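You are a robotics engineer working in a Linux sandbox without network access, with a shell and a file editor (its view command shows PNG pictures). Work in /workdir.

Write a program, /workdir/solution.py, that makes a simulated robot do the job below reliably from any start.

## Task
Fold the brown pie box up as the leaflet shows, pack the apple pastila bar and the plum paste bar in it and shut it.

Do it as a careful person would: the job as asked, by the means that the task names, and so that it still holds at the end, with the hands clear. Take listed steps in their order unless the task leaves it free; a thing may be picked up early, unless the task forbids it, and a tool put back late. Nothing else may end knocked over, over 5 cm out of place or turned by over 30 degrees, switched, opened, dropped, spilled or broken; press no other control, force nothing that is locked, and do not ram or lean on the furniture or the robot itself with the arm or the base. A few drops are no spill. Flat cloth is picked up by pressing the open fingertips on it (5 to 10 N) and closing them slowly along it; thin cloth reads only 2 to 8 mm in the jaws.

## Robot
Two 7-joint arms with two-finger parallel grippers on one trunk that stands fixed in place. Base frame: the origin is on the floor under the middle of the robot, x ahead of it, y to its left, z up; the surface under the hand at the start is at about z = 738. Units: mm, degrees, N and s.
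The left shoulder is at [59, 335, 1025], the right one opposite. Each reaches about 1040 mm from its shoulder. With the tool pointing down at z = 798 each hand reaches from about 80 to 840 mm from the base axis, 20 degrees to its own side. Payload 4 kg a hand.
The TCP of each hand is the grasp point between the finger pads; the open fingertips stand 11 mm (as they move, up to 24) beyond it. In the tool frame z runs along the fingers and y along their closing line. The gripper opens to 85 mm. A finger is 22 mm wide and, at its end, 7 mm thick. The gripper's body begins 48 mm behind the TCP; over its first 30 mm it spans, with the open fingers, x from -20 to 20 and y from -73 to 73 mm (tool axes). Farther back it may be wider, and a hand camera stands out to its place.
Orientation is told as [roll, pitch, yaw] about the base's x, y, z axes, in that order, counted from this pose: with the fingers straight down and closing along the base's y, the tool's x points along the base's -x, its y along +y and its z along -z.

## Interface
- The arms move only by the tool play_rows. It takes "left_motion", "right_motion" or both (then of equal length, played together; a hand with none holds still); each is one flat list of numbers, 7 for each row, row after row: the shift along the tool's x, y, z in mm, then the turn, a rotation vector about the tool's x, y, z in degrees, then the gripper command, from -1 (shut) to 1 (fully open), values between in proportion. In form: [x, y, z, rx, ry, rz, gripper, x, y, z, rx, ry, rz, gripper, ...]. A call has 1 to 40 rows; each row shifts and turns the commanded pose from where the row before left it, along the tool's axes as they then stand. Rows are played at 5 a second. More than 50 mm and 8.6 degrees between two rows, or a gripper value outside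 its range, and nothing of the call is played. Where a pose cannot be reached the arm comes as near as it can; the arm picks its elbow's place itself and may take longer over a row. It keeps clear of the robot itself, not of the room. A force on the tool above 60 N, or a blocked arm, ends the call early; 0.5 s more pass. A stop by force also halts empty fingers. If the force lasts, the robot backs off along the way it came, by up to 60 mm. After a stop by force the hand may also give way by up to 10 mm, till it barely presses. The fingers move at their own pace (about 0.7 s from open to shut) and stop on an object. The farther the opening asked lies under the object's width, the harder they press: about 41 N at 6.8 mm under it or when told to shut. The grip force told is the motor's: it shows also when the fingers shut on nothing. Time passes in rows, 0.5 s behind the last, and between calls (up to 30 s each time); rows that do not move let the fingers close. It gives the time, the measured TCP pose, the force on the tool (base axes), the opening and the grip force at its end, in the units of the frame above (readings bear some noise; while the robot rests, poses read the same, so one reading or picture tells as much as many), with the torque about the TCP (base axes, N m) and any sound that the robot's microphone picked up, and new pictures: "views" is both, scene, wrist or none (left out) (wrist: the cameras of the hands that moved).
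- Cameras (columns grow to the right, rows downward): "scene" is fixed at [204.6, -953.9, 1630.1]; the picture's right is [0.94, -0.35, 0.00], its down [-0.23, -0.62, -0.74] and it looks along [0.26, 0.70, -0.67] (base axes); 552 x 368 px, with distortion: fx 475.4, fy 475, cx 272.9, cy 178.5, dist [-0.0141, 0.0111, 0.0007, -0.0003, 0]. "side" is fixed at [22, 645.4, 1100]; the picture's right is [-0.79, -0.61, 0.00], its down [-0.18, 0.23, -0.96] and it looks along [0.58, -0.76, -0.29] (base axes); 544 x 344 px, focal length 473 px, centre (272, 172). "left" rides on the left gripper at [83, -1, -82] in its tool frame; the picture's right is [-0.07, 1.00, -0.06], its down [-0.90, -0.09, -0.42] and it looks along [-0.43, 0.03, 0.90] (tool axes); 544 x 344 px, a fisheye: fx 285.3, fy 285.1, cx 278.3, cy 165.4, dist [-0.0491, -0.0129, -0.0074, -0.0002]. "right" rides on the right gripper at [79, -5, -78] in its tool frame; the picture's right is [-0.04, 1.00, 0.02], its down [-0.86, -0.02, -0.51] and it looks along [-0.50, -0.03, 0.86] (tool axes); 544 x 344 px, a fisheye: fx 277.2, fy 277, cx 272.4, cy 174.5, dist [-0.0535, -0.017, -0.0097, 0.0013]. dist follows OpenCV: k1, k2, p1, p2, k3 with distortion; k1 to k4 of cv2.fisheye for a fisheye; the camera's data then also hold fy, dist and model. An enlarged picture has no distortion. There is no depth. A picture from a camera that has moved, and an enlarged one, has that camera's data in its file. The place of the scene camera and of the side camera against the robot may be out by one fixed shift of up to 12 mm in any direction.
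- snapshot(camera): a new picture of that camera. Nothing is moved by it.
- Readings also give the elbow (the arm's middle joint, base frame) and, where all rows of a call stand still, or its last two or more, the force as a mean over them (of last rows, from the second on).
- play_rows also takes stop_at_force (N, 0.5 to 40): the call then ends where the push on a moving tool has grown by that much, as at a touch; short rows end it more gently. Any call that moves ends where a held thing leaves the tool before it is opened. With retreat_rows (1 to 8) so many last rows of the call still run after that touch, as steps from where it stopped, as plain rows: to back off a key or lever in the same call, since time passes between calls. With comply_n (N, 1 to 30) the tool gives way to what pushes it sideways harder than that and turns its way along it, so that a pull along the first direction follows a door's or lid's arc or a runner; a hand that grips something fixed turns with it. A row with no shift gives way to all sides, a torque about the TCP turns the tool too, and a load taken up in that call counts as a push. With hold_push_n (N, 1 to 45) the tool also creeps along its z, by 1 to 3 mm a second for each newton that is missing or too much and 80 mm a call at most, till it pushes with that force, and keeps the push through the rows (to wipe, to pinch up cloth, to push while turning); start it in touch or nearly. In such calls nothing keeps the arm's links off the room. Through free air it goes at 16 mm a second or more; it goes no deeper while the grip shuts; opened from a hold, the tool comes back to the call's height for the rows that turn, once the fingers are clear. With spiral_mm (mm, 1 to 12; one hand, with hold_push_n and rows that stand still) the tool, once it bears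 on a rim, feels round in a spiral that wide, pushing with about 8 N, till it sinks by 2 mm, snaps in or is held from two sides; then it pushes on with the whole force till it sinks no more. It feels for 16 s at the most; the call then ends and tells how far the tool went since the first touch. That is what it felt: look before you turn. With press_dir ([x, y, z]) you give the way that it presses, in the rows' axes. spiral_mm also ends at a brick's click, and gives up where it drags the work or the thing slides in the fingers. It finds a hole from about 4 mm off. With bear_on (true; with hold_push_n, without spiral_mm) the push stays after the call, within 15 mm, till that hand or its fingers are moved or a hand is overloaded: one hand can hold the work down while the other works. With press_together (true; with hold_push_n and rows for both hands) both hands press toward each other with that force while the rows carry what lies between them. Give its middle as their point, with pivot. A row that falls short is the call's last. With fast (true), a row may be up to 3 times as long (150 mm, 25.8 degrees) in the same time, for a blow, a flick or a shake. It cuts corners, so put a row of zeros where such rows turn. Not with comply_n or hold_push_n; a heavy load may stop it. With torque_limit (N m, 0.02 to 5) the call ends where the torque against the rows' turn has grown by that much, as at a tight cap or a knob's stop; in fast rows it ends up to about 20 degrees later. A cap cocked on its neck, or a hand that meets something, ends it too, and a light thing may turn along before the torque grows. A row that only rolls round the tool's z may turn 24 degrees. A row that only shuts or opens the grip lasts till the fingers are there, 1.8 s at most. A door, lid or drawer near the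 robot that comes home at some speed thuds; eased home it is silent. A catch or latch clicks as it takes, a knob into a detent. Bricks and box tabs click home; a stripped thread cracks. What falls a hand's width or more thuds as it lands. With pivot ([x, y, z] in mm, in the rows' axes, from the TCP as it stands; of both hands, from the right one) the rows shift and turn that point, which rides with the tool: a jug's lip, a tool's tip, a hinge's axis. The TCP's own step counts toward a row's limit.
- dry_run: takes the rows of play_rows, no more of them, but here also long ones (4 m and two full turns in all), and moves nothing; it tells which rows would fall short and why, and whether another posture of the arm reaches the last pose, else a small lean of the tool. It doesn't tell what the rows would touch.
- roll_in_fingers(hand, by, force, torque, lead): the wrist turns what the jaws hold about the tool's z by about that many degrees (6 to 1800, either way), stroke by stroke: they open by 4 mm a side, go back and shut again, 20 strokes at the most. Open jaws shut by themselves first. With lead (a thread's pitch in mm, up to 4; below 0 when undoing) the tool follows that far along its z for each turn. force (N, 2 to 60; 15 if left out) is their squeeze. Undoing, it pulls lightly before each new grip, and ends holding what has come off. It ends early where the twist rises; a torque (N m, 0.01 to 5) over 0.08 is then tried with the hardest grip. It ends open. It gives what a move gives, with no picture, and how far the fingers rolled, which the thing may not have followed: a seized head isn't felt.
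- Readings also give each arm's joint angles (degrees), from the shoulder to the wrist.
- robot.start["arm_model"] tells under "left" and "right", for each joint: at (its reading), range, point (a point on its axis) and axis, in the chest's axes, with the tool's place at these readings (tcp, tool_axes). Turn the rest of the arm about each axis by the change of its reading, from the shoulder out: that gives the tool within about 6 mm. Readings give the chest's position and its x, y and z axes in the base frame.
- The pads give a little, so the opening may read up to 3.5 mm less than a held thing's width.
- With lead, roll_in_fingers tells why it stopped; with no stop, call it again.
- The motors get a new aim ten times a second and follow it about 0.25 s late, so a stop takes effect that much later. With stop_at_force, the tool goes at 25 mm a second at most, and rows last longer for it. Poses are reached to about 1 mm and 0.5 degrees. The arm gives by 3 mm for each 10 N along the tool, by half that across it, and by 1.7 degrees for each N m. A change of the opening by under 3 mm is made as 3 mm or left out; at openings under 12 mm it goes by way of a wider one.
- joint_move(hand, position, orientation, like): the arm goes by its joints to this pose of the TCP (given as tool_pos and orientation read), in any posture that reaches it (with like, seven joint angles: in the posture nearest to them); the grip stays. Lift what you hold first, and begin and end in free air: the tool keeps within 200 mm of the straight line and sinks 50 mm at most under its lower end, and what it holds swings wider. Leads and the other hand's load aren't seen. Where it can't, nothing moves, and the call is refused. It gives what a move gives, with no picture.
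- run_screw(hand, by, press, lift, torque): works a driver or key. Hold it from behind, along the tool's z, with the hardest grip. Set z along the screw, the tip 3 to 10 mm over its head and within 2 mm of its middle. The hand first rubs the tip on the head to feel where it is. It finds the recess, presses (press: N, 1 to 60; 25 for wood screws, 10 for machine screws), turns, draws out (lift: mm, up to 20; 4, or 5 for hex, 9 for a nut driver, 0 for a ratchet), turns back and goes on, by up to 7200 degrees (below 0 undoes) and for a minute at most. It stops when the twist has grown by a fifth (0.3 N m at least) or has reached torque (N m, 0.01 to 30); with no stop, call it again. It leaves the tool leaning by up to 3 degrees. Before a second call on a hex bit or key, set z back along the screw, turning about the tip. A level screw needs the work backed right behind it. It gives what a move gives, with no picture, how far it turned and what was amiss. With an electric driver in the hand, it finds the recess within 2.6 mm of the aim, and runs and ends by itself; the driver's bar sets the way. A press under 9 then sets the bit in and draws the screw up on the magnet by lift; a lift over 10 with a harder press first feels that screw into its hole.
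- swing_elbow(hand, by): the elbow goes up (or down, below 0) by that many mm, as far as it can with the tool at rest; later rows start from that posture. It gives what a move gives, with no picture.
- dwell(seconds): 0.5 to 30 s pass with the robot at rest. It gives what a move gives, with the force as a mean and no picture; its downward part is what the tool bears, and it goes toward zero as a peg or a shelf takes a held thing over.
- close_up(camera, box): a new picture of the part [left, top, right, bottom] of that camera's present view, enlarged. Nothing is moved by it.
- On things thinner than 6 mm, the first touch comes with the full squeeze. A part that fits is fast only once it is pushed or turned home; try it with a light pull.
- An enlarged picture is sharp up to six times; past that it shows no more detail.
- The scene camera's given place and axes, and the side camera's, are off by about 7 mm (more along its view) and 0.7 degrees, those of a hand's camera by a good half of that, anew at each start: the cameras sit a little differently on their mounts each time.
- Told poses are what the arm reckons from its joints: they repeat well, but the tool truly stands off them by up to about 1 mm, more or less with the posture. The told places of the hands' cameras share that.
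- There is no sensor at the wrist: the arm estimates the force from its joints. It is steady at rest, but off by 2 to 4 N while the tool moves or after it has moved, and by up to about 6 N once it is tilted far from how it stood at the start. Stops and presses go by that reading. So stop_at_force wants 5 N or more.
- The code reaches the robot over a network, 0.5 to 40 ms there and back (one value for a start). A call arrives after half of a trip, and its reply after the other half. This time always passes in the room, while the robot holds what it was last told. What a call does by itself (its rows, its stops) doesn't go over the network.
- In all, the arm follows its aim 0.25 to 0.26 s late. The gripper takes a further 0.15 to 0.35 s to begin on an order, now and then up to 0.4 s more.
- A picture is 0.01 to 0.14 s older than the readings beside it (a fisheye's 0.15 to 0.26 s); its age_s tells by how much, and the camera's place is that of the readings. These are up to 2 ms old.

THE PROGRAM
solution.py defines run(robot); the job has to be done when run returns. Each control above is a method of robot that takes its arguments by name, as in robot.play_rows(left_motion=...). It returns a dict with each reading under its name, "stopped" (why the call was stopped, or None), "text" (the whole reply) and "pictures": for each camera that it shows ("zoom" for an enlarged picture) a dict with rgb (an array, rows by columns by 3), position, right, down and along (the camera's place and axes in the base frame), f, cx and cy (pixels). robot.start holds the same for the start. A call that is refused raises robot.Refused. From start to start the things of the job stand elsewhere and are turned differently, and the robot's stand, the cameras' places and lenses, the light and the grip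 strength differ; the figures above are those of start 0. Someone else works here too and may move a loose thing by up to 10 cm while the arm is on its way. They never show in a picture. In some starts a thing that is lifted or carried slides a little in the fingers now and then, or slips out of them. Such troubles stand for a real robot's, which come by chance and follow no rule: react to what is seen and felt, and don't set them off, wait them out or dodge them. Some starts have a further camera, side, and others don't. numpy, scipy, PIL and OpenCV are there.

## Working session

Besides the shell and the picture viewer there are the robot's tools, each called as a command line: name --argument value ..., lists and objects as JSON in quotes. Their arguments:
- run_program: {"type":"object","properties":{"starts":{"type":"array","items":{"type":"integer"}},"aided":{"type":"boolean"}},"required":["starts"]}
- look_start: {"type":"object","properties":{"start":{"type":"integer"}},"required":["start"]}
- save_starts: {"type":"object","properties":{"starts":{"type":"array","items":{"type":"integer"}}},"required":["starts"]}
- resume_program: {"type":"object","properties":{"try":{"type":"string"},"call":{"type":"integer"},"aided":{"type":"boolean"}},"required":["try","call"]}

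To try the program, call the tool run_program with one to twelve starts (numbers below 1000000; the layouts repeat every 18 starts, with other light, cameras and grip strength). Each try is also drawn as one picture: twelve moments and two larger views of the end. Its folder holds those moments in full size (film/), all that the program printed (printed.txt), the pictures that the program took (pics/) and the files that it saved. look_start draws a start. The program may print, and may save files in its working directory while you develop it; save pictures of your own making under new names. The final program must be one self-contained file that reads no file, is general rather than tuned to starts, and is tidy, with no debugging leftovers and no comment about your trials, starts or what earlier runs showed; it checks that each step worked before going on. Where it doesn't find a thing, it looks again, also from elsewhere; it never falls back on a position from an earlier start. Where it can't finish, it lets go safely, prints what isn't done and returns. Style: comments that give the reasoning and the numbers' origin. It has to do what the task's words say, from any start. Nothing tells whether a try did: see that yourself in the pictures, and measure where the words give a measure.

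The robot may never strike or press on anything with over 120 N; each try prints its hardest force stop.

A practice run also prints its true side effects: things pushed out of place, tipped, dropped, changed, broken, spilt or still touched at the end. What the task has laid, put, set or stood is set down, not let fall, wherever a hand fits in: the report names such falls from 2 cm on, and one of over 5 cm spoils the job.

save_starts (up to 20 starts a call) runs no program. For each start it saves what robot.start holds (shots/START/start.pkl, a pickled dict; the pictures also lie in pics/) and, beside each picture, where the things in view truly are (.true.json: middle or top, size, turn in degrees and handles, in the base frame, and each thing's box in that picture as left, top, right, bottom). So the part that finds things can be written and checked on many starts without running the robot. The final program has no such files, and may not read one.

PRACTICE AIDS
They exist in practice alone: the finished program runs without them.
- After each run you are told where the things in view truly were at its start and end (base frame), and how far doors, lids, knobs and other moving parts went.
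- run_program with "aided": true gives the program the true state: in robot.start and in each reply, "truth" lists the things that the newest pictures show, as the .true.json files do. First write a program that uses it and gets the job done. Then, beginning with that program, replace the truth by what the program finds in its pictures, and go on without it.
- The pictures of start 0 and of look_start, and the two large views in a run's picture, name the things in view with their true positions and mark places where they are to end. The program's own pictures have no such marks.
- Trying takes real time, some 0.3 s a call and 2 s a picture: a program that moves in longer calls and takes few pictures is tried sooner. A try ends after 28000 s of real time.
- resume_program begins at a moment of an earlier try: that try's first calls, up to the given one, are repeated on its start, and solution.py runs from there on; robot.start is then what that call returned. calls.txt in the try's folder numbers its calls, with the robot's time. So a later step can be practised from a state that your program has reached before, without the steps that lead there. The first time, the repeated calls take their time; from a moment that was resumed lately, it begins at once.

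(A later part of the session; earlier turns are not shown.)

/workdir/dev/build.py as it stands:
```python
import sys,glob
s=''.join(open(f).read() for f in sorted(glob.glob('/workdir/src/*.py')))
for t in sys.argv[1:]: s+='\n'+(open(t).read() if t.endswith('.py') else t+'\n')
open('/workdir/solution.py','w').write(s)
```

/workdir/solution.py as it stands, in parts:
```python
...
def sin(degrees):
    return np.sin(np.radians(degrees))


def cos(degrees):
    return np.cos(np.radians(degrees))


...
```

View /workdir/runs/072_start109/film.png

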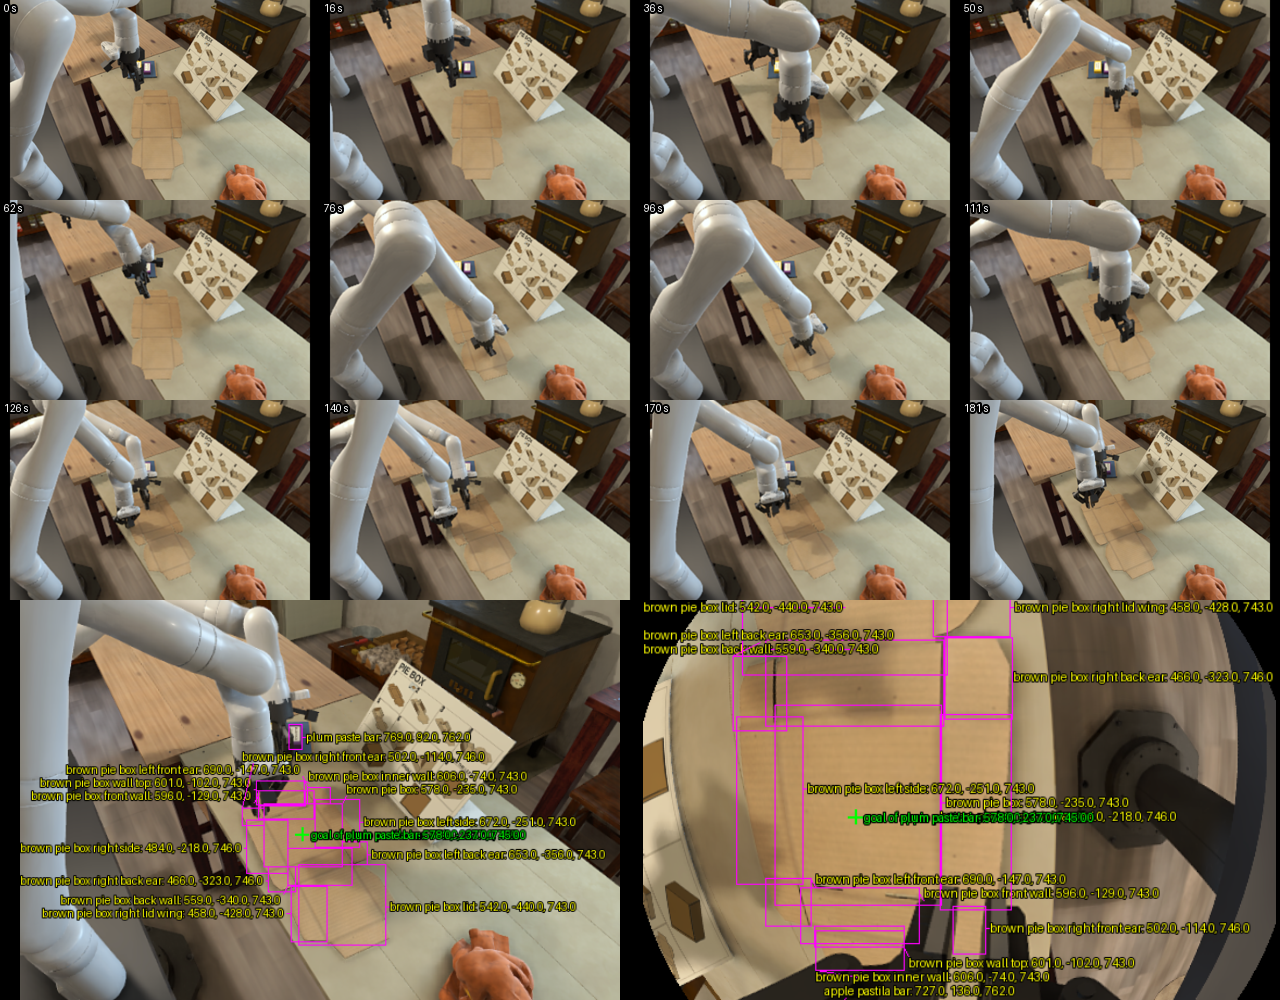

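```bash
cd /workdir && ls runs/072_start109 runs/072_start109/pics runs/072_start109/film; tail -22 runs/072_start109/calls.txt | cut -c1-260; cat dev/t_log.py; cat dev/resume.py | cut -c1-200
```

```text
runs/072_start109:
calls.txt
film
film.png
pics
printed.txt
solution.py

runs/072_start109/film:
00_0s.png
01_16s.png
02_36s.png
03_50s.png
04_62s.png
05_76s.png
06_96s.png
07_111s.png
08_126s.png
09_140s.png
10_170s.png
11_181s.png

runs/072_start109/pics:
000_left.json
000_left.png
000_right.json
000_right.png
000_scene.json
000_scene.png
000_side.json
000_side.png
005_right.json
005_right.png
006_right.json
006_right.png
008_right.json
008_right.png
010_right.json
010_right.png
012_left.json
012_left.png
014_left.json
014_left.png
015_left.json
015_left.png
024_right.json
024_right.png
034_right.json
034_right.png
043_right.json
043_right.png
049_right.json
049_right.png
059_right.json
059_right.png
34 122.5 s play_rows
35 124.0 s play_rows
36 126.0 s play_rows
37 129.5 s play_rows
38 131.6 s play_rows
39 133.2 s play_rows
40 136.5 s play_rows
41 140.5 s play_rows
42 142.0 s play_rows
43 143.9 s play_rows
44 147.5 s play_rows
45 149.6 s play_rows
46 153.6 s play_rows
47 161.5 s play_rows
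48 164.6 s play_rows
49 168.8 s play_rows
50 170.5 s play_rows
51 172.2 s play_rows
52 175.6 s play_rows
53 177.1 s play_rows
54 178.8 s play_rows
55 180.6 s play_rows
# ---- development wrapper: logs the truth, hides it from the job
import pickle,sys,zlib,base64,time,traceback
FROM=None; UNTIL=None; STATE=None
_SH={'right side':'ns','left side':'fs','right front ear':'nfe','left front ear':'ffe','right back ear':'nbe','left back ear':'fbe','front wall':'fw','wall top':'wt','inner wall':'iw','back wall':'bw','lid':'lid','right lid wing':'nw','left lid wing':'fwg','lid flap':'flap'}
_f=lambda v:'['+' '.join(f'{x:.0f}' for x in v)+']'
def LOG(*a):
    with open('log.txt','a') as f: print(*a,file=f)
class Spy:
    def __init__(s,r):
        s.r=r; s.Refused=r.Refused; s.T={}; s.n=0; s.shown={}; s.pos={}; s.job=None; s.start=s.note(r.start); s.peak=0
    def note(s,r):
        r=dict(r)
        for t in r.pop('truth',None) or []: s.T[t['name']]=t
        return r
    def angles(s): return {v:s.T['brown pie box '+k]['now'] for k,v in _SH.items() if 'brown pie box '+k in s.T}
    def __getattr__(s,name):
        def call(**kw):
            r=s.note(getattr(s.r,name)(**kw)); s.n+=1; j=s.job; fr=sys._getframe(1)
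            while fr.f_code.co_name in('play','follow','stroke','move','jaws','look','view_from','both','tip_tray'): fr=fr.f_back
            o=f"{s.n} {fr.f_code.co_name}+{fr.f_lineno-fr.f_code.co_firstlineno}"; old=j.reply; j.reply=r
            for h in HANDS:
                if h+'_motion' in kw: o+=f" | {h[0]} p{_f(j.tip_at(h))} e{_f(j.measured(h)[0]-j.commanded(h)[0])} F{_f(j.force(h))} g{j.width(h):.1f}/{j.grip(h):.0f}"
            j.reply=old; o+=' |'
            for k,a in s.angles().items():
                if abs(a-s.shown.get(k,0))>1.5: o+=f' {k}={a:.0f}'; s.shown[k]=a
            for k,t in s.T.items():
                if k.startswith('brown pie box '): continue
                p=np.r_[j.frame.from_base(t['centre']),(t.get('yaw',0)-j.frame.yaw+90)%180-90,t.get('tilt',0)]; key=p if k[0]=='b' else np.r_[t['centre'],t.get('yaw',0)]
                if k in s.pos and abs(key-s.pos[k]).max()>1.6: o+=f' {k[:5]}{_f(p)}'; s.pos[k]=key
                s.pos.setdefault(k,key)
            extra=[l[:110] for l in r['text'].split('\n') if l and not l.startswith(('clock','left_','right_','chest','right joints','left joints','stops so far')) and 'as much as was asked' not in l]
            LOG(o,*extra); return r
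        return call
_fit=fit
def fit(*a,**k):
    r=_fit(*a,**k); LOG('   fit',np.round(r[0].origin,1),round(r[0].yaw,1),np.round(r[1],1),round(r[2],2)); return r
_look=Job.view_from; VIEWS=[]
def view_from(self,*a,**k):
    v=_look(self,*a,**k); p=dict(self.reply['pictures'][v.hand]); p['rgb']=cv2.imencode('.png',p['rgb'])[1]
    VIEWS.append(dict(p=p,hand=v.hand,n=self.robot.n,step=self.robot.step,mount=v.mount,frame=(*self.frame.origin,self.frame.yaw),T=dict(self.robot.T),blank=self.blank and (2*self.blank.side,2*self.blank.front,self.blank.height))); return v
Job.view_from=view_from
def _pack(x):
    if isinstance(x,(Frame,Blank,Table,Plan)): return ('@',type(x).__name__,{k:_pack(v.astype(np.int16) if k=='distance' else v) for k,v in vars(x).items() if k!='points'})
    return x
def _unpack(x):
    if isinstance(x,tuple) and len(x)==3 and isinstance(x[0],str) and x[0]=='@':
        o=object.__new__(globals()[x[1]]); vars(o).update({k:_unpack(v.astype(float) if k=='distance' else v) for k,v in x[2].items()}); return o
    return x
def run(robot):
    spy=Spy(robot); job=spy.job=Job(spy); states={}; names=[s.__name__ for s,_ in STEPS]; shown={}; out=[]
    if STATE:
        spy.n,st=pickle.loads(zlib.decompress(base64.b64decode(STATE))); vars(job).update({k:_unpack(v) for k,v in st.items()})
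    try:
        for name in names[names.index(FROM or names[0]):names.index(UNTIL or names[-1])+1]:
            states[name]=(spy.n,pickle.loads(pickle.dumps({k:_pack(v) for k,v in vars(job).items() if k not in('robot','reply')}))); spy.step=name
            LOG('==',name); getattr(job,name)()
            if name=='survey': out.append(f'WLH{_f([2*job.blank.side,2*job.blank.front,job.blank.height])}')
            if name in('place_blank','place_tray'): out.append('@'+_f([*job.frame.origin[:2],job.frame.yaw]))
            ch={k:a for k,a in spy.angles().items() if abs(a-shown.get(k,0))>3}; shown.update(ch)
            if ch: out.append(' '.join(f'{k}{a:.0f}' for k,a in ch.items()))
        out.append('DONE')
    except (Unfinished,robot.Refused) as e: out.append(f'FAILED {name} call {spy.n}: {e}')
    except Exception: out.append(traceback.format_exc()[-700:])
    print('; '.join(out)); pickle.dump(states,open('states.pkl','wb')); pickle.dump(VIEWS,open('views.pkl','wb'))
_gap=Job.lid_gap
def lid_gap(self):
    g=_gap(self); LOG('   gap',g); print('gap',round(g,1),end='; '); return g
Job.lid_gap=lid_gap
DROPS={}
_lay=Job.lay_bar
def lay_bar(self,bar,lean,opening,y):
    d=DROPS.get(self.robot.step)
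    if not d: return _lay(self,bar,lean,opening,y)
    dy,z=d.pop(0); z=z or self.blank.height+14; s,ax,_=self.commanded('left')
    w=self.astride(self.frame.moved(y=self.blank.front+dy,z=z+bar.height),(lean,0),-14,opening)
    self.move('left',(vec(*s[:2],w[0][2]),ax,opening),w,step=20); self.jaws('left',bar.width+4); LOG('DROP',dy,z); return False
Job.lay_bar=lay_bar
"""python3 dev/resume.py RUNDIR STEP [UNTIL]: builds a solution that goes on from that step"""
import sys,pickle,zlib,base64,subprocess,glob
d=glob.glob('/workdir/runs/'+sys.argv[1]+'*')[0]; st=pickle.load(open(d+'/states.pkl','rb'))[sys.argv[2]]
open('/workdir/tmp/state.py','w').write(f"FROM={sys.argv[2]!r}; UNTIL={(sys.argv[3:] or [None])[0]!r}; STATE={base64.b64encode(zlib.compress(pickle.dumps(st)))!r}\n")
subprocess.run(['python3','/workdir/dev/build.py','/workdir/dev/t_log.py','/workdir/tmp/state.py']); print(d,'call',st[0])
```

```bash
cd /workdir && cp solution.py tmp/final_072.py && python3 dev/build.py dev/t_log.py
```

```text
(no output)
```

run_program --starts '[109,111,117]' --aided true

```text
start 109: the program ran to its end; ended at 174 s after 54 calls; force stops 0; side effects: pie box is still touched; picture: runs/073_start109/film.png
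truly, at the start (base frame, mm): brown pie box middle [605.0, -243.0, 743.0], turned 147.0 degrees; apple pastila bar middle [727.0, 136.0, 762.0], turned -122.0 degrees; brown pie box inside top [604.0, -245.0, 744.0], turned 147.0 degrees; plum paste bar middle [769.0, 92.0, 762.0], turned -124.0 degrees; brown pie box right back ear middle [467.0, -280.0, 743.0], turned to 0.0 degrees (shut 90.0, open 0.0); brown pie box right side middle [526.0, -191.0, 743.0], turned to -0.0 degrees (shut 90.0, open 0.0); brown pie box back wall middle [547.0, -333.0, 743.0], turned to -0.0 degrees (shut 90.0, open 0.0); brown pie box right lid wing middle [418.0, -374.0, 743.0], turned to 0.0 degrees (shut 90.0, open 0.0); brown pie box lid middle [491.0, -418.0, 743.0], turned to 0.0 degrees (shut 90.0, open 0.0); brown pie box right front ear middle [584.0, -103.0, 743.0], turned to -0.0 degrees (shut 90.0, open 0.0); brown pie box left back ear middle [627.0, -385.0, 743.0], turned to 0.0 degrees (shut 90.0, open 0.0); brown pie box left side middle [685.0, -296.0, 743.0], turned to -0.0 degrees (shut 90.0, open 0.0); brown pie box front wall middle [664.0, -154.0, 743.0], turned to -0.0 degrees (shut 90.0, open 0.0); brown pie box left lid wing middle [560.0, -467.0, 743.0], turned to 0.0 degrees (shut 90.0, open 0.0); brown pie box wall top middle [680.0, -131.0, 743.0], turned to -0.0 degrees (shut 90.0, open 0.0); brown pie box lid flap middle [437.0, -499.0, 743.0], turned to 0.0 degrees (shut 90.0, open 0.0)
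truly, at the end (base frame, mm): brown pie box middle [581.0, -238.0, 743.0], turned 169.0 degrees; apple pastila bar middle [727.0, 136.0, 762.0], turned -122.0 degrees; brown pie box inside top [581.0, -240.0, 744.0], turned 169.0 degrees; plum paste bar middle [769.0, 92.0, 762.0], turned -124.0 degrees; brown pie box front wall middle [602.0, -134.0, 743.0], turned to 0.1 degrees (shut 90.0, open 0.0); brown pie box wall top middle [608.0, -106.0, 743.0], turned to 0.1 degrees (shut 90.0, open 0.0); brown pie box inner wall middle [613.0, -79.0, 743.0], turned to -0.0 degrees (shut 90.0, open 0.0); brown pie box right front ear middle [508.0, -116.0, 743.0], turned to 0.0 degrees (shut 90.0, open 0.0); brown pie box left front ear middle [695.0, -153.0, 743.0], turned to 0.0 degrees (shut 90.0, open 0.0); brown pie box right side middle [487.0, -220.0, 743.0], turned to 0.2 degrees (shut 90.0, open 0.0); brown pie box left side middle [675.0, -257.0, 743.0], turned to 0.0 degrees (shut 90.0, open 0.0); brown pie box back wall middle [560.0, -343.0, 743.0], turned to 0.0 degrees (shut 90.0, open 0.0); brown pie box right back ear middle [467.0, -324.0, 743.0], turned to 0.0 degrees (shut 90.0, open 0.0); brown pie box left back ear middle [654.0, -362.0, 743.0], turned to 0.0 degrees (shut 90.0, open 0.0); brown pie box lid middle [540.0, -443.0, 743.0], turned to -0.0 degrees (shut 90.0, open 0.0); brown pie box right lid wing middle [456.0, -429.0, 743.0], turned to 0.0 degrees (shut 90.0, open 0.0)
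truly, parts that move: brown pie box right back ear turns from 90 (shut) to 0 (open) degrees: 0 at the start, 0 to 0 on the way, 0 at the end; brown pie box right side turns from 90 (shut) to 0 (open) degrees: -0 at the start, -0 to 0.2 on the way, 0.2 at the end; brown pie box back wall turns from 90 (shut) to 0 (open) degrees: -0 at the start, -0 to -0 on the way, 0 at the end; brown pie box right lid wing turns from 90 (shut) to 0 (open) degrees: 0 at the start, 0 to 0 on the way, 0 at the end; brown pie box lid turns from 90 (shut) to 0 (open) degrees: 0 at the start, 0 to 0 on the way, -0 at the end; brown pie box right front ear turns from 90 (shut) to 0 (open) degrees: -0 at the start, -0 to -0 on the way, 0 at the end; brown pie box left back ear turns from 90 (shut) to 0 (open) degrees: 0 at the start, 0 to 0 on the way, 0 at the end; brown pie box left side turns from 90 (shut) to 0 (open) degrees: -0 at the start, -0 to -0 on the way, 0 at the end
WLH[142 165 50]; @[578 -238 -13]; FAILED fold_sides call 54: a side wall can't be lifted

start 111: the program ran to its end; ended at 716 s after 233 calls; force stops 0; side effects: none; picture: runs/073_start111/film.png
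truly, at the start (base frame, mm): brown pie box middle [613.0, -145.0, 749.0], turned 173.0 degrees; apple pastila bar middle [686.0, 161.0, 768.0], turned 30.0 degrees; brown pie box inside top [612.0, -146.0, 751.0], turned 173.0 degrees; plum paste bar middle [645.0, 226.0, 768.0], turned 55.0 degrees; brown pie box right side middle [510.0, -132.0, 749.0], turned to -0.0 degrees (shut 90.0, open 0.0); brown pie box right back ear middle [498.0, -232.0, 749.0], turned to 0.0 degrees (shut 90.0, open 0.0); brown pie box back wall middle [600.0, -245.0, 749.0], turned to -0.0 degrees (shut 90.0, open 0.0); brown pie box right front ear middle [522.0, -32.0, 749.0], turned to -0.0 degrees (shut 90.0, open 0.0); brown pie box right lid wing middle [496.0, -332.0, 749.0], turned to 0.0 degrees (shut 90.0, open 0.0); brown pie box front wall middle [625.0, -45.0, 749.0], turned to -0.0 degrees (shut 90.0, open 0.0); brown pie box lid middle [589.0, -340.0, 749.0], turned to 0.0 degrees (shut 90.0, open 0.0); brown pie box wall top middle [628.0, -15.0, 749.0], turned to -0.0 degrees (shut 90.0, open 0.0); brown pie box left side middle [716.0, -157.0, 749.0], turned to -0.0 degrees (shut 90.0, open 0.0); brown pie box left back ear middle [703.0, -257.0, 749.0], turned to 0.0 degrees (shut 90.0, open 0.0); brown pie box inner wall middle [632.0, 14.0, 749.0], turned to -0.0 degrees (shut 90.0, open 0.0); brown pie box left lid wing middle [681.0, -354.0, 749.0], turned to 0.0 degrees (shut 90.0, open 0.0)
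truly, at the end (base frame, mm): brown pie box middle [553.0, -115.0, 749.0], turned 169.0 degrees; apple pastila bar middle [560.0, -81.0, 761.0], turned -12.0 degrees; brown pie box inside top [553.0, -116.0, 751.0], turned 169.0 degrees; plum paste bar middle [548.0, -140.0, 761.0], turned -11.0 degrees; orange t-shirt middle [616.0, -623.0, 779.0], its own corners (two of the hem, then the upper outer ends) [[618.0, -702.0, 749.0], [612.0, -630.0, 749.0], [717.0, -578.0, 749.0], [537.0, -675.0, 749.0]], the middle of its top edge [642.0, -541.0, 753.0], 21% lying open; brown pie box back wall middle [538.0, -189.0, 775.0], turned to 87.5 degrees (shut 90.0, open 0.0); brown pie box right back ear middle [491.0, -175.0, 775.0], turned to 89.5 degrees (shut 90.0, open 0.0); sweets board middle [679.0, 206.0, 754.0], turned 131.0 degrees; brown pie box left back ear middle [586.0, -194.0, 775.0], turned to 89.5 degrees (shut 90.0, open 0.0); brown pie box lid middle [551.0, -122.0, 802.0], turned to 91.8 degrees (shut 90.0, open 0.0)
truly, parts that move: brown pie box right side turns from 90 (shut) to 0 (open) degrees: -0 at the start, -0 to 161.4 on the way, 89.8 at the end; brown pie box right back ear turns from 90 (shut) to 0 (open) degrees: 0 at the start, -78.9 to 151 on the way, 89.5 at the end; brown pie box back wall turns from 90 (shut) to 0 (open) degrees: -0 at the start, -1.5 to 90.5 on the way, 87.5 at the end; brown pie box right front ear turns from 90 (shut) to 0 (open) degrees: -0 at the start, -78.9 to 150.1 on the way, 89.6 at the end; brown pie box right lid wing turns from 90 (shut) to 0 (open) degrees: 0 at the start, -1.5 to 172 on the way, 93.7 at the end; brown pie box front wall turns from 90 (shut) to 0 (open) degrees: -0 at the start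, -1.3 to 90.5 on the way, 89.5 at the end; brown pie box lid turns from 90 (shut) to 0 (open) degrees: 0 at the start, -2.3 to 91.8 on the way, 91.8 at the end; brown pie box wall top turns from 90 (shut) to 0 (open) degrees: -0 at the start, -0.2 to 96.9 on the way, 91.8 at the end
gap -0.1; WLH[155 149 53]; @[552 -152 -1]; ns87 fs86 nfe-39 ffe-37 nbe-39 fbe-37; nfe87 ffe87 nbe88 fbe87; fw30 wt33 iw4; fs90 fw90 wt70 iw110; wt95 iw86; @[551 -122 -11]; bw34 nw55 fwg56 flap54; bw2 nw94 fwg94; bw41 lid7; bw88 lid92 flap88; DONE

start 117: the program ran to its end; ended at 757 s after 250 calls; force stops 0; side effects: none; picture: runs/073_start117/film.png
truly, at the start (base frame, mm): brown pie box middle [623.0, -236.0, 747.0], turned 172.0 degrees; apple pastila bar middle [591.0, 150.0, 764.0], turned 125.0 degrees; brown pie box inside top [623.0, -237.0, 748.0], turned 172.0 degrees; plum paste bar middle [558.0, 79.0, 764.0], turned -57.0 degrees; sweets board middle [577.0, 118.0, 751.0], turned 48.0 degrees; brown pie box right side middle [519.0, -221.0, 747.0], turned to -0.0 degrees (shut 90.0, open 0.0); brown pie box right back ear middle [505.0, -315.0, 747.0], turned to 0.0 degrees (shut 90.0, open 0.0); brown pie box back wall middle [610.0, -331.0, 747.0], turned to -0.0 degrees (shut 90.0, open 0.0); brown pie box right front ear middle [533.0, -122.0, 747.0], turned to -0.0 degrees (shut 90.0, open 0.0); brown pie box right lid wing middle [502.0, -410.0, 747.0], turned to 0.0 degrees (shut 90.0, open 0.0); brown pie box front wall middle [637.0, -140.0, 747.0], turned to -0.0 degrees (shut 90.0, open 0.0); brown pie box lid middle [597.0, -421.0, 747.0], turned to 0.0 degrees (shut 90.0, open 0.0); brown pie box wall top middle [641.0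, -113.0, 747.0], turned to -0.0 degrees (shut 90.0, open 0.0); brown pie box left side middle [728.0, -251.0, 747.0], turned to -0.0 degrees (shut 90.0, open 0.0); brown pie box left back ear middle [715.0, -345.0, 747.0], turned to 0.0 degrees (shut 90.0, open 0.0); brown pie box inner wall middle [645.0, -87.0, 747.0], turned to 0.0 degrees (shut 90.0, open 0.0)
truly, at the end (base frame, mm): brown pie box middle [560.0, -160.0, 747.0], turned 165.0 degrees; apple pastila bar middle [570.0, -128.0, 759.0], turned 165.0 degrees; brown pie box inside top [560.0, -161.0, 748.0], turned 165.0 degrees; plum paste bar middle [555.0, -186.0, 759.0], turned -14.0 degrees; brown pie box back wall middle [541.0, -230.0, 771.0], turned to 87.4 degrees (shut 90.0, open 0.0); brown pie box right back ear middle [490.0, -212.0, 771.0], turned to 89.4 degrees (shut 90.0, open 0.0); brown pie box left back ear middle [596.0, -240.0, 771.0], turned to 89.4 degrees (shut 90.0, open 0.0); orange t-shirt middle [645.0, -697.0, 777.0], its own corners (two of the hem, then the upper outer ends) [[652.0, -776.0, 747.0], [641.0, -704.0, 746.0], [742.0, -645.0, 746.0], [570.0, -754.0, 746.0]], the middle of its top edge [665.0, -612.0, 750.0], 21% lying open; sweets board middle [577.0, 118.0, 751.0], turned 48.0 degrees; brown pie box lid middle [558.0, -167.0, 795.0], turned to 92.7 degrees (shut 90.0, open 0.0); brown pie box right lid wing middle [486.0, -144.0, 777.0], turned to 93.7 degrees (shut 90.0, open 0.0); brown pie box right side middle [481.0, -139.0, 771.0], turned to 89.8 degrees (shut 90.0, open 0.0); brown pie box left lid wing middle [634.0, -184.0, 777.0], turned to 88.2 degrees (shut 90.0, open 0.0); brown pie box left side middle [639.0, -181.0, 771.0], turned to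 89.8 degrees (shut 90.0, open 0.0)
truly, parts that move: brown pie box right side turns from 90 (shut) to 0 (open) degrees: -0 at the start, -0 to 161 on the way, 89.8 at the end; brown pie box right back ear turns from 90 (shut) to 0 (open) degrees: 0 at the start, -78.4 to 150.4 on the way, 89.4 at the end; brown pie box back wall turns from 90 (shut) to 0 (open) degrees: -0 at the start, -2.8 to 90.5 on the way, 87.4 at the end; brown pie box right front ear turns from 90 (shut) to 0 (open) degrees: -0 at the start, -78.7 to 149.8 on the way, 89.6 at the end; brown pie box right lid wing turns from 90 (shut) to 0 (open) degrees: 0 at the start, -0.5 to 172 on the way, 93.7 at the end; brown pie box front wall turns from 90 (shut) to 0 (open) degrees: -0 at the start, -2.2 to 90.5 on the way, 89.4 at the end; brown pie box lid turns from 90 (shut) to 0 (open) degrees: 0 at the start, -3.2 to 92.7 on the way, 92.7 at the end; brown pie box wall top turns from 90 (shut) to 0 (open) degrees: -0 at the start, -0.2 to 97.6 on the way, 92.4 at the end
gap -0.2; WLH[162 143 48]; @[544 -217 -10]; ns86 fs85 nfe-38 ffe-34 nbe-38 fbe-34; nfe87 ffe88 nbe87 fbe86; fw30 wt30 iw5; ns90 fs89 fw90 wt70 iw110; wt95 iw86; @[560 -162 -14]; bw33 nw55 fwg56 flap54; bw3 nw94 fwg88; bw43 lid8; bw87 lid93 flap87; DONE
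```

```bash
cd /workdir && cut -c1-170 runs/073_start109/log.txt | head -90
```

```text
== survey
1 unwind+8 |
2 unwind+8 |
3 survey+5 | r p[514 -221 1165] e[0 -1 1] F[-2 2 -0] g85.2/0 |
   fit [ 608.4 -242.8  738. ] -33.4 [142.9 166.4  50.6] 0.95
   fit [ 608.3 -242.8  738. ] -33.4 [142.9 166.4  50.6] 0.96
   fit [ 608.4 -242.8  738. ] -33.4 [142.9 166.4  50.6] 0.95
   fit [ 608.3 -242.8  738. ] -33.4 [142.9 166.4  50.6] 0.94
4 survey+13 | r p[30 -95 220] e[0 -0 -1] F[-2 1 -0] g85.2/0 | brown[-3 -2 5 0 0]
5 survey+14 | r p[-40 36 222] e[0 -0 0] F[-1 1 0] g85.2/0 |
6 survey+15 | r p[-50 -60 280] e[-0 0 -0] F[-2 1 -1] g85.2/0 |
7 park+1 | r p[-20 -296 281] e[-1 -0 0] F[-1 -0 -1] g85.2/0 |
8 survey+17 | l p[-151 76 239] e[0 -1 0] F[2 0 -1] g85.2/0 |
9 survey+18 | l p[-44 61 187] e[-0 1 0] F[-0 -2 0] g85.2/0 |
10 survey+19 | l p[-30 92 115] e[0 -0 0] F[2 -1 0] g85.2/0 |
11 park+1 | l p[-492 421 282] e[-0 -1 1] F[1 -1 -1] g85.2/0 |
12 survey+21 | r p[-0 -0 34] e[-0 -0 -1] F[-1 0 0] g0.0/13 |
13 lower+2 | r p[-1 -0 6] e[-1 0 32] F[-1 -0 0] g0.0/12 |
14 feel+5 | r p[-0 0 5] e[1 0 3] F[-2 0 4] g0.0/12 |
15 survey+23 | r p[-0 -1 83] e[1 -1 0] F[-2 1 -1] g0.0/14 |
   fit [ 608.3 -244.2  740.5] -33.4 [142.9 166.1  50.4] 0.99
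   fit [ 605.6 -243.8  740.5] -33.4 [142.  165.1  50. ] 0.93
== place_blank
16 look_down+2 | r p[-38 -59 229] e[-0 1 -0] F[-2 2 -2] g85.2/0 | brown[0 0 3 0 0]
   fit [ 605.6 -243.7  740.5] -33.4 [] 0.96
   fit [ 605.6 -243.7  740.5] -33.4 [] 0.96
17 slide_blank+10 | r p[-0 -213 10] e[-0 -1 1] F[-2 1 -2] g0.0/17 |
18 slide_blank+10 | l p[0 103 11] e[0 0 0] F[1 -2 -1] g0.0/16 |
19 slide_blank+13 | l p[-71 84 7] e[4 1 8] F[5 0 7] g0.0/16 | r p[49 -206 5] e[-1 -0 4] F[-6 -1 7] g0.0/13 | brown[-20 -6 3 15 0]
20 slide_blank+16 | l p[-1 102 94] e[-1 -1 0] F[-0 -1 -0] g0.0/16 | r p[1 -213 93] e[1 -0 1] F[-3 2 -1] g0.0/17 | brown[14 -2 3 -7 0]
21 park+1 | l p[-247 580 277] e[-2 -0 -2] F[0 -2 1] g85.2/0 |
22 look_down+2 | r p[-37 -60 229] e[1 0 1] F[-2 1 -1] g85.2/0 |
   fit [ 572.2 -234.4  740.5] -9.8 [] 0.11
   fit [ 584.1 -238.   740.5] -17.2 [] 0.96
   fit [ 584.1 -238.   740.5] -17.2 [] 0.97
   fit [ 584.1 -238.   740.5] -17.2 [] 0.96
   fit [ 584.1 -238.   740.5] -17.2 [] 0.96
   fit [ 584.1 -238.   740.5] -17.2 [] 0.96
   fit [ 584.1 -238.   740.5] -17.2 [] 0.85
   fit [ 584.1 -238.   740.5] -17.2 [] 0.96
   fit [ 584.  -238.   740.5] -17.2 [] 0.72
   fit [ 584.1 -238.   740.5] -17.2 [] 0.96
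23 slide_blank+10 | r p[-0 -212 9] e[-0 1 -1] F[-1 1 0] g0.0/18 | brown[-0 -0 3 0 0]
24 slide_blank+10 | l p[1 104 10] e[1 1 -1] F[1 -1 -0] g0.0/17 |
25 slide_blank+13 | l p[-21 102 7] e[5 0 8] F[4 -0 6] g0.0/17 | r p[12 -210 5] e[-0 0 4] F[-6 1 7] g0.0/12 | brown[-5 -1 3 4 0]
26 slide_blank+16 | l p[0 102 93] e[-0 -0 -0] F[1 -2 -1] g0.0/17 | r p[0 -213 92] e[0 -0 0] F[-2 2 -1] g0.0/18 | brown[7 -1 3 -3 0]
27 park+1 | l p[-247 580 278] e[-2 -0 -1] F[-0 -3 2] g84.8/0 |
28 look_down+2 | r p[-38 -60 229] e[0 0 1] F[-1 1 0] g85.2/0 |
   fit [ 576.3 -236.6  740.5] -12.7 [] 0.87
   fit [ 576.3 -236.6  740.5] -12.7 [] 0.96
29 park+1 | r p[-89 -270 279] e[1 -0 0] F[-1 1 1] g85.2/0 | brown[1 1 3 -0 0]
30 hold+2 | l p[-1 49 74] e[-1 -0 -1] F[-0 -1 2] g0.0/14 |
31 hold+3 | l p[0 49 9] e[0 -1 0] F[-1 -1 2] g0.0/13 |
32 press+3 | l p[2 48 4] e[2 -1 -5] F[-3 -2 33] g0.0/13 | brown[2 -1 3 -0 0]
33 look_down+2 | r p[-38 -152 189] e[-0 0 -0] F[-2 1 -1] g85.2/0 |
   fit [ 578.1 -237.7  740.5] -12.8 [] 1.0
   fit [ 578.1 -237.7  740.5] -12.8 [] 1.0
== fold_sides
34 lift_edge+16 | r p[-136 -22 9] e[1 0 0] F[-2 0 -0] g0.0/18 | brown[-0 -0 3 -0 0]
35 lift_edge+17 | r p[-137 -22 0] e[-0 0 2] F[-3 1 6] g0.0/17 |
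36 lift_edge+19 | r p[-125 -22 0] e[-5 1 2] F[-10 1 8] g0.0/17 |
37 lift_edge+23 | r p[-101 -22 28] e[10 -0 -0] F[-2 1 0] g0.0/18 |
38 lift_edge+25 | r p[-132 -22 22] e[10 0 0] F[-1 0 0] g0.0/16 |
39 fold_side+15 | r p[-132 -22 102] e[-1 -0 -0] F[-2 2 -0] g0.0/17 |
40 look_down+2 | r p[-38 -152 190] e[0 1 1] F[-2 2 -1] g85.2/0 |
   fit [ 579.1 -237.6  740.5] -12.1 [] 1.0
   fit [ 579.1 -237.6  740.5] -12.1 [] 0.98
41 lift_edge+16 | r p[-137 -23 9] e[-0 -0 -0] F[-1 1 -1] g0.0/18 |
42 lift_edge+17 | r p[-137 -23 0] e[0 -0 2] F[-3 -1 7] g0.0/18 |
43 lift_edge+19 | r p[-126 -22 0] e[-5 0 2] F[-12 2 7] g0.0/18 |
44 lift_edge+23 | r p[-102 -22 29] e[9 0 0] F[-2 2 -0] g0.0/18 | brown[2 0 3 0 0]
45 lift_edge+25 | r p[-133 -23 23] e[9 -0 0] F[-1 1 -1] g0.0/18 |
46 fold_side+15 | r p[-133 -23 102] e[-0 0 -0] F[-2 1 0] g0.0/18 |
47 look_down+2 | r p[-37 -152 188] e[1 1 -1] F[-3 1 -1] g85.2/0 |
   fit [ 580.8 -238.4  740.5] -11.7 [] 0.99
   fit [ 580.8 -238.4  740.5] -11.7 [] 1.0
48 lift_edge+16 | r p[-137 -23 10] e[-0 -0 1] F[-2 0 0] g0.0/18 | brown[0 0 3 -0 0]
49 lift_edge+17 | r p[-137 -23 0] e[-0 -1 2] F[-2 2 6] g0.0/18 |
50 lift_edge+19 | r p[-126 -22 0] e[-6 0 2] F[-12 1 9] g0.0/18 |
51 lift_edge+23 | r p[-104 -23 28] e[7 -0 -0] F[-2 1 -2] g0.0/18 |
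52 lift_edge+25 | r p[-135 -22 22] e[7 0 -1] F[-2 1 -0] g0.0/18 |
53 fold_side+15 | r p[-135 -23 103] e[0 -0 1] F[-2 1 -1] g0.0/18 |
54 look_down+2 | r p[-38 -152 189] e[0 1 0] F[-2 1 -0] g85.2/0 |
   fit [ 580.8 -238.   740.5] -11.4 [] 0.99
   fit [ 580.8 -238.   740.5] -11.4 [] 0.99
```

View /workdir/runs/072_start111/film.png

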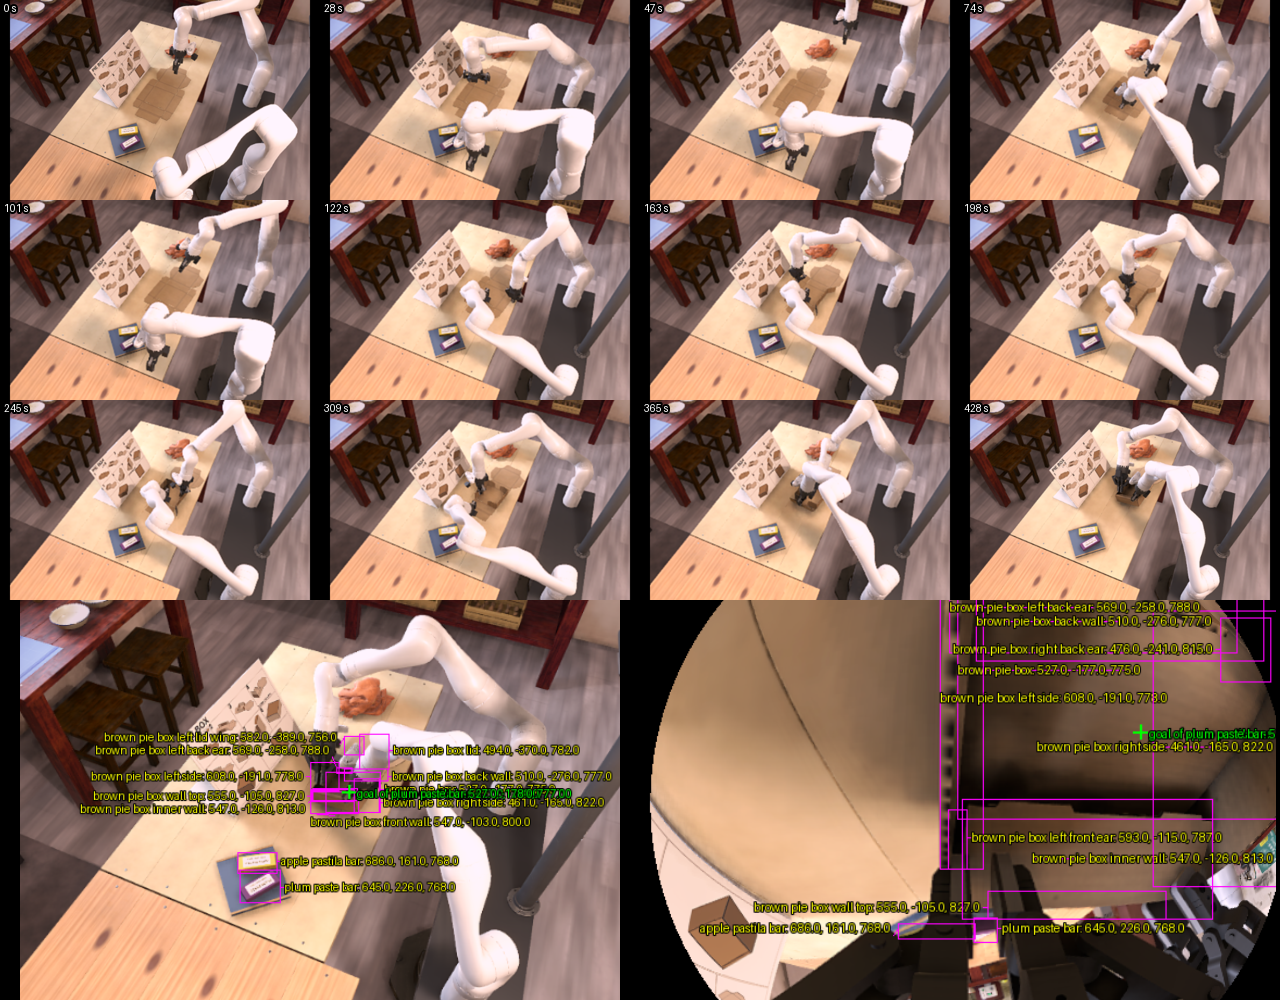

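View /workdir/runs/072_start117/film.png

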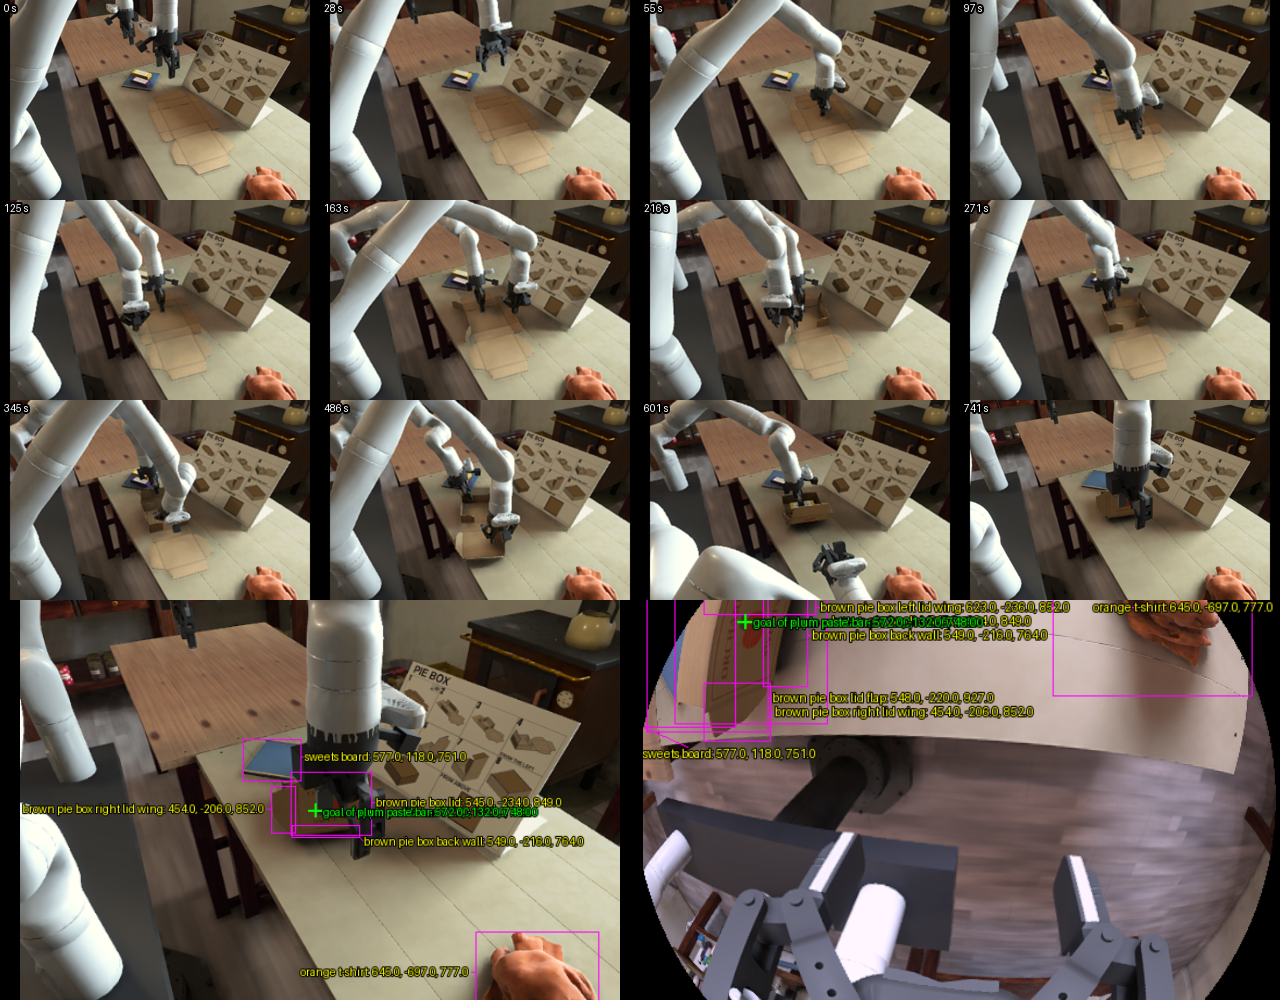

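```bash
cd /workdir && sed -n '/== raise_front/,/== crease_lid/p' runs/073_start111/log.txt | cut -c1-190; sed -n '100,142p' runs/072_start111/calls.txt | awk '{printf "%s:%s ", $1, $2}'; echo; sed -n '100,135p' runs/073_start111/calls.txt | awk '{printf "%s:%s ", $1, $2}'; ls runs/072_start111/pics/*.png | tail -8; ls dev
```

```text
== raise_front
83 hold+2 | r p[-1 -22 75] e[-1 1 -0] F[-1 -0 -2] g0.0/20 |
84 hold+3 | r p[-0 -23 8] e[-0 -1 -1] F[-2 0 1] g0.0/20 | brown[1 1 2 -0 0]
85 press+3 | r p[0 -23 7] e[-0 -1 -2] F[-3 0 41] g0.0/14 |
86 press+3 | l p[14 168 5] e[-3 3 -4] F[-0 4 1] g0.0/19 |
87 release+4 | l p[17 171 79] e[-1 6 -5] F[-2 4 0] g0.0/20 |
88 look_down+2 | l p[-28 147 119] e[-0 -0 1] F[-0 0 0] g85.1/0 |
   fit [ 547.9 -148.2  747.4] -0.8 [] 1.0
   fit [ 547.9 -148.2  747.4] -0.8 [] 1.0
89 lift_edge+16 | l p[-0 201 9] e[-0 0 -0] F[-0 -0 -0] g0.0/19 |
90 lift_edge+17 | l p[1 200 2] e[1 -0 4] F[-4 1 8] g0.0/19 |
91 lift_edge+19 | l p[2 190 2] e[2 6 2] F[-0 10 5] g0.0/20 |
92 lift_edge+23 | l p[2 176 39] e[2 8 0] F[1 7 2] g0.0/20 | fw=2 wt=23 iw=16
93 lift_edge+25 | l p[1 205 25] e[1 0 1] F[1 1 -0] g0.0/20 | fw=-0 wt=6 iw=1
94 raise_front+21 | l p[-1 159 37] e[0 -0 1] F[-1 0 1] g69.9/0 |
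95 raise_front+22 | l p[-1 160 9] e[-0 0 2] F[-3 1 5] g70.3/1 |
96 raise_front+23 | l p[0 102 44] e[1 2 -0] F[0 5 2] g70.7/1 | fw=8 wt=55 iw=14
97 raise_front+27 | l p[0 129 38] e[0 -3 0] F[1 -4 -1] g3.3/20 | fw=11 wt=64
98 raise_front+30 | l p[-1 102 77] e[-1 -0 -8] F[2 -2 -12] g3.3/20 | fw=59 wt=26 iw=3 brown[-1 1 4 -0 1]
99 raise_front+31 | l p[-2 116 64] e[-2 -5 -5] F[2 -7 -8] g3.3/20 | fw=44 wt=36 iw=9 brown[-1 1 2 -0 0]
100 raise_front+32 | l p[-2 115 68] e[-2 -5 -5] F[-1 1 0] g50.3/0 | fw=32 iw=4
101 raise_front+33 | l p[-0 132 127] e[0 1 -1] F[-0 1 -2] g50.3/0 | fw=30 wt=33
== roll_inner_wall
102 roll_inner_wall+16 | l p[-35 210 57] e[-1 -0 -0] F[-0 1 0] g70.3/0 |
103 roll_inner_wall+18 | l p[-33 73 47] e[0 -1 2] F[2 3 4] g70.7/1 | nfe=91 ffe=89 fw=82 wt=80 iw=14
104 roll_inner_wall+18 | l p[-35 65 27] e[1 0 3] F[1 1 4] g25.5/2 | ns=90 fs=90 fw=89 wt=97 iw=55
105 roll_inner_wall+24 | l p[-35 68 27] e[0 -3 -1] F[3 -6 -4] g19.2/14 | wt=91 iw=71
106 roll_inner_wall+24 | l p[-35 69 27] e[0 -2 -1] F[2 -3 -3] g18.5/25 | wt=88 iw=75
107 roll_inner_wall+24 | l p[-35 69 27] e[0 -2 -1] F[2 -3 -3] g18.5/25 |
108 roll_inner_wall+24 | l p[-35 70 27] e[0 -1 -2] F[2 -4 -5] g15.9/20 | wt=79 iw=88
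109 roll_inner_wall+24 | l p[-35 73 28] e[0 2 -5] F[2 -0 -9] g9.2/25 | wt=70 iw=110
== lock_tabs
110 lock_tabs+3 | l p[-35 73 28] e[-0 -0 0] F[-2 -0 -5] g9.2/25 |
111 press+3 | r p[-5 -24 8] e[-4 -2 -1] F[-1 -1 4] g0.0/15 |
112 release+4 | r p[-4 -26 96] e[-3 -4 -3] F[-1 -1 -3] g0.0/20 |
113 lock_tabs+6 | r p[56 75 68] e[0 -0 -0] F[-1 -2 -2] g0.0/21 |
114 lock_tabs+9 | l p[-36 73 29] e[-1 -1 0] F[0 1 -1] g9.2/12 |
115 press+3 | r p[56 75 58] e[0 -1 -10] F[-3 -3 32] g0.0/15 | wt=94 iw=86 heard: click, click
116 lock_tabs+18 | l p[-36 73 29] e[-1 -0 1] F[1 1 -1] g14.1/0 |
117 press+3 | r p[56 75 58] e[0 -1 -10] F[-1 -2 28] g0.0/15 |
118 lock_tabs+20 | l p[-35 73 29] e[-0 0 1] F[-0 1 -1] g9.6/24 |
119 press+3 | r p[52 72 57] e[-3 -3 -12] F[-0 -1 1] g0.0/20 |
120 release+4 | r p[52 72 80] e[-3 -3 -13] F[-1 1 -4] g0.0/20 |
121 lock_tabs+22 | r p[52 -48 111] e[-0 -0 0] F[-1 -1 -2] g0.0/20 |
== place_tray
122 place_tray+9 | l p[-16 104 29] e[0 0 1] F[-1 0 4] g9.6/25 | brown[4 27 2 -11 0]
123 look_down+2 | r p[-38 -145 189] e[0 0 -0] F[2 1 -1] g85.1/0 | brown[-1 2 2 0 0]
   fit [ 550.8 -121.6  747.4] -11.4 [] 0.97
   fit [ 550.8 -121.6  747.4] -11.4 [] 0.97
== crease_lid
100:330.5 101:332.4 102:334.4 103:335.9 104:337.8 105:341.9 106:344.2 107:345.5 108:346.6 109:350.8 110:353.9 111:360.8 112:362.3 113:365.2 114:366.9 115:370.1 116:378.6 117:380.7 118:382.7 119:384.0 120:385.3 121:386.6 122:387.9 123:389.2 124:390.1 125:393.4 126:395.1 127:397.2 128:399.8 129:402.7 130:404.4 131:406.2 132:409.1 133:410.6 134:413.1 135:416.1 136:417.8 137:419.6 138:422.1 139:423.2 140:425.1 141:427.6 
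100:330.6 101:332.3 102:335.4 103:343.9 104:346.5 105:348.5 106:349.8 107:351.1 108:352.4 109:354.2 110:354.9 111:358.3 112:360.0 113:361.9 114:364.4 115:367.3 116:369.0 117:371.1 118:372.9 119:376.1 120:377.5 121:379.2 122:384.3 123:387.6 124:390.8 125:393.7 126:395.4 127:396.9 128:399.2 129:402.1 130:405.1 131:408.0 132:416.3 133:418.2 134:420.1 135:422.6 runs/072_start111/pics/042_right.png
runs/072_start111/pics/049_right.png
runs/072_start111/pics/063_right.png
runs/072_start111/pics/072_right.png
runs/072_start111/pics/085_right.png
runs/072_start111/pics/106_right.png
runs/072_start111/pics/111_right.png
runs/072_start111/pics/135_left.png
build.py
cam.py
ed.py
kin.py
lib0.py
lib1.py
lib2.py
mk.py
resume.py
sA.py
sB.py
sC.py
sD.py
sE.py
sF.py
sG.py
sL.py
s_close1.py
s_front1.py
s_lid1.py
s_roll1.py
t_grip.py
t_log.py
t_survey.py
t_wing.py
t_wing2.py
```

```bash
cd /workdir && cat > dev/probe.py <<'E'
import numpy as np
_SH={'right side':'ns','left side':'fs','right front ear':'nfe','left front ear':'ffe','right back ear':'nbe','left back ear':'fbe','front wall':'fw','wall top':'wt','inner wall':'iw','back wall':'bw','lid':'lid','right lid wing':'nw','left lid wing':'fwg','lid flap':'flap'}
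def run(robot):
    T={}; r=robot.start
    for t in r.get('truth') or []: T[t['name']]=t
    for c in ('scene','left','right'):
        for t in robot.snapshot(camera=c).get('truth') or []: T[t['name']]=t
    b=T['brown pie box']; c=np.array(b['centre'])-(0,0,1.5); a=np.radians(b['yaw']-180); R=np.array([[np.cos(a),-np.sin(a),0],[np.sin(a),np.cos(a),0],[0,0,1]])
    print({k:v for k,v in b.items() if k in('centre','yaw','tilt')})
    print(' '.join(f"{v}={T['brown pie box '+k]['now']:.0f}{np.round((np.array(T['brown pie box '+k]['centre'])-c)@R).astype(int).tolist()}" for k,v in _SH.items() if 'brown pie box '+k in T))
    for h in 'left','right': print(h,np.round((np.array(r[h+'_tool_pos'])-c)@R,1),np.round(np.array(r[h+'_force'])@R),r[h+'_gripper_width'],r[h+'_grip_force'])
E
cp dev/probe.py solution.py
```

```text
(no output)
```

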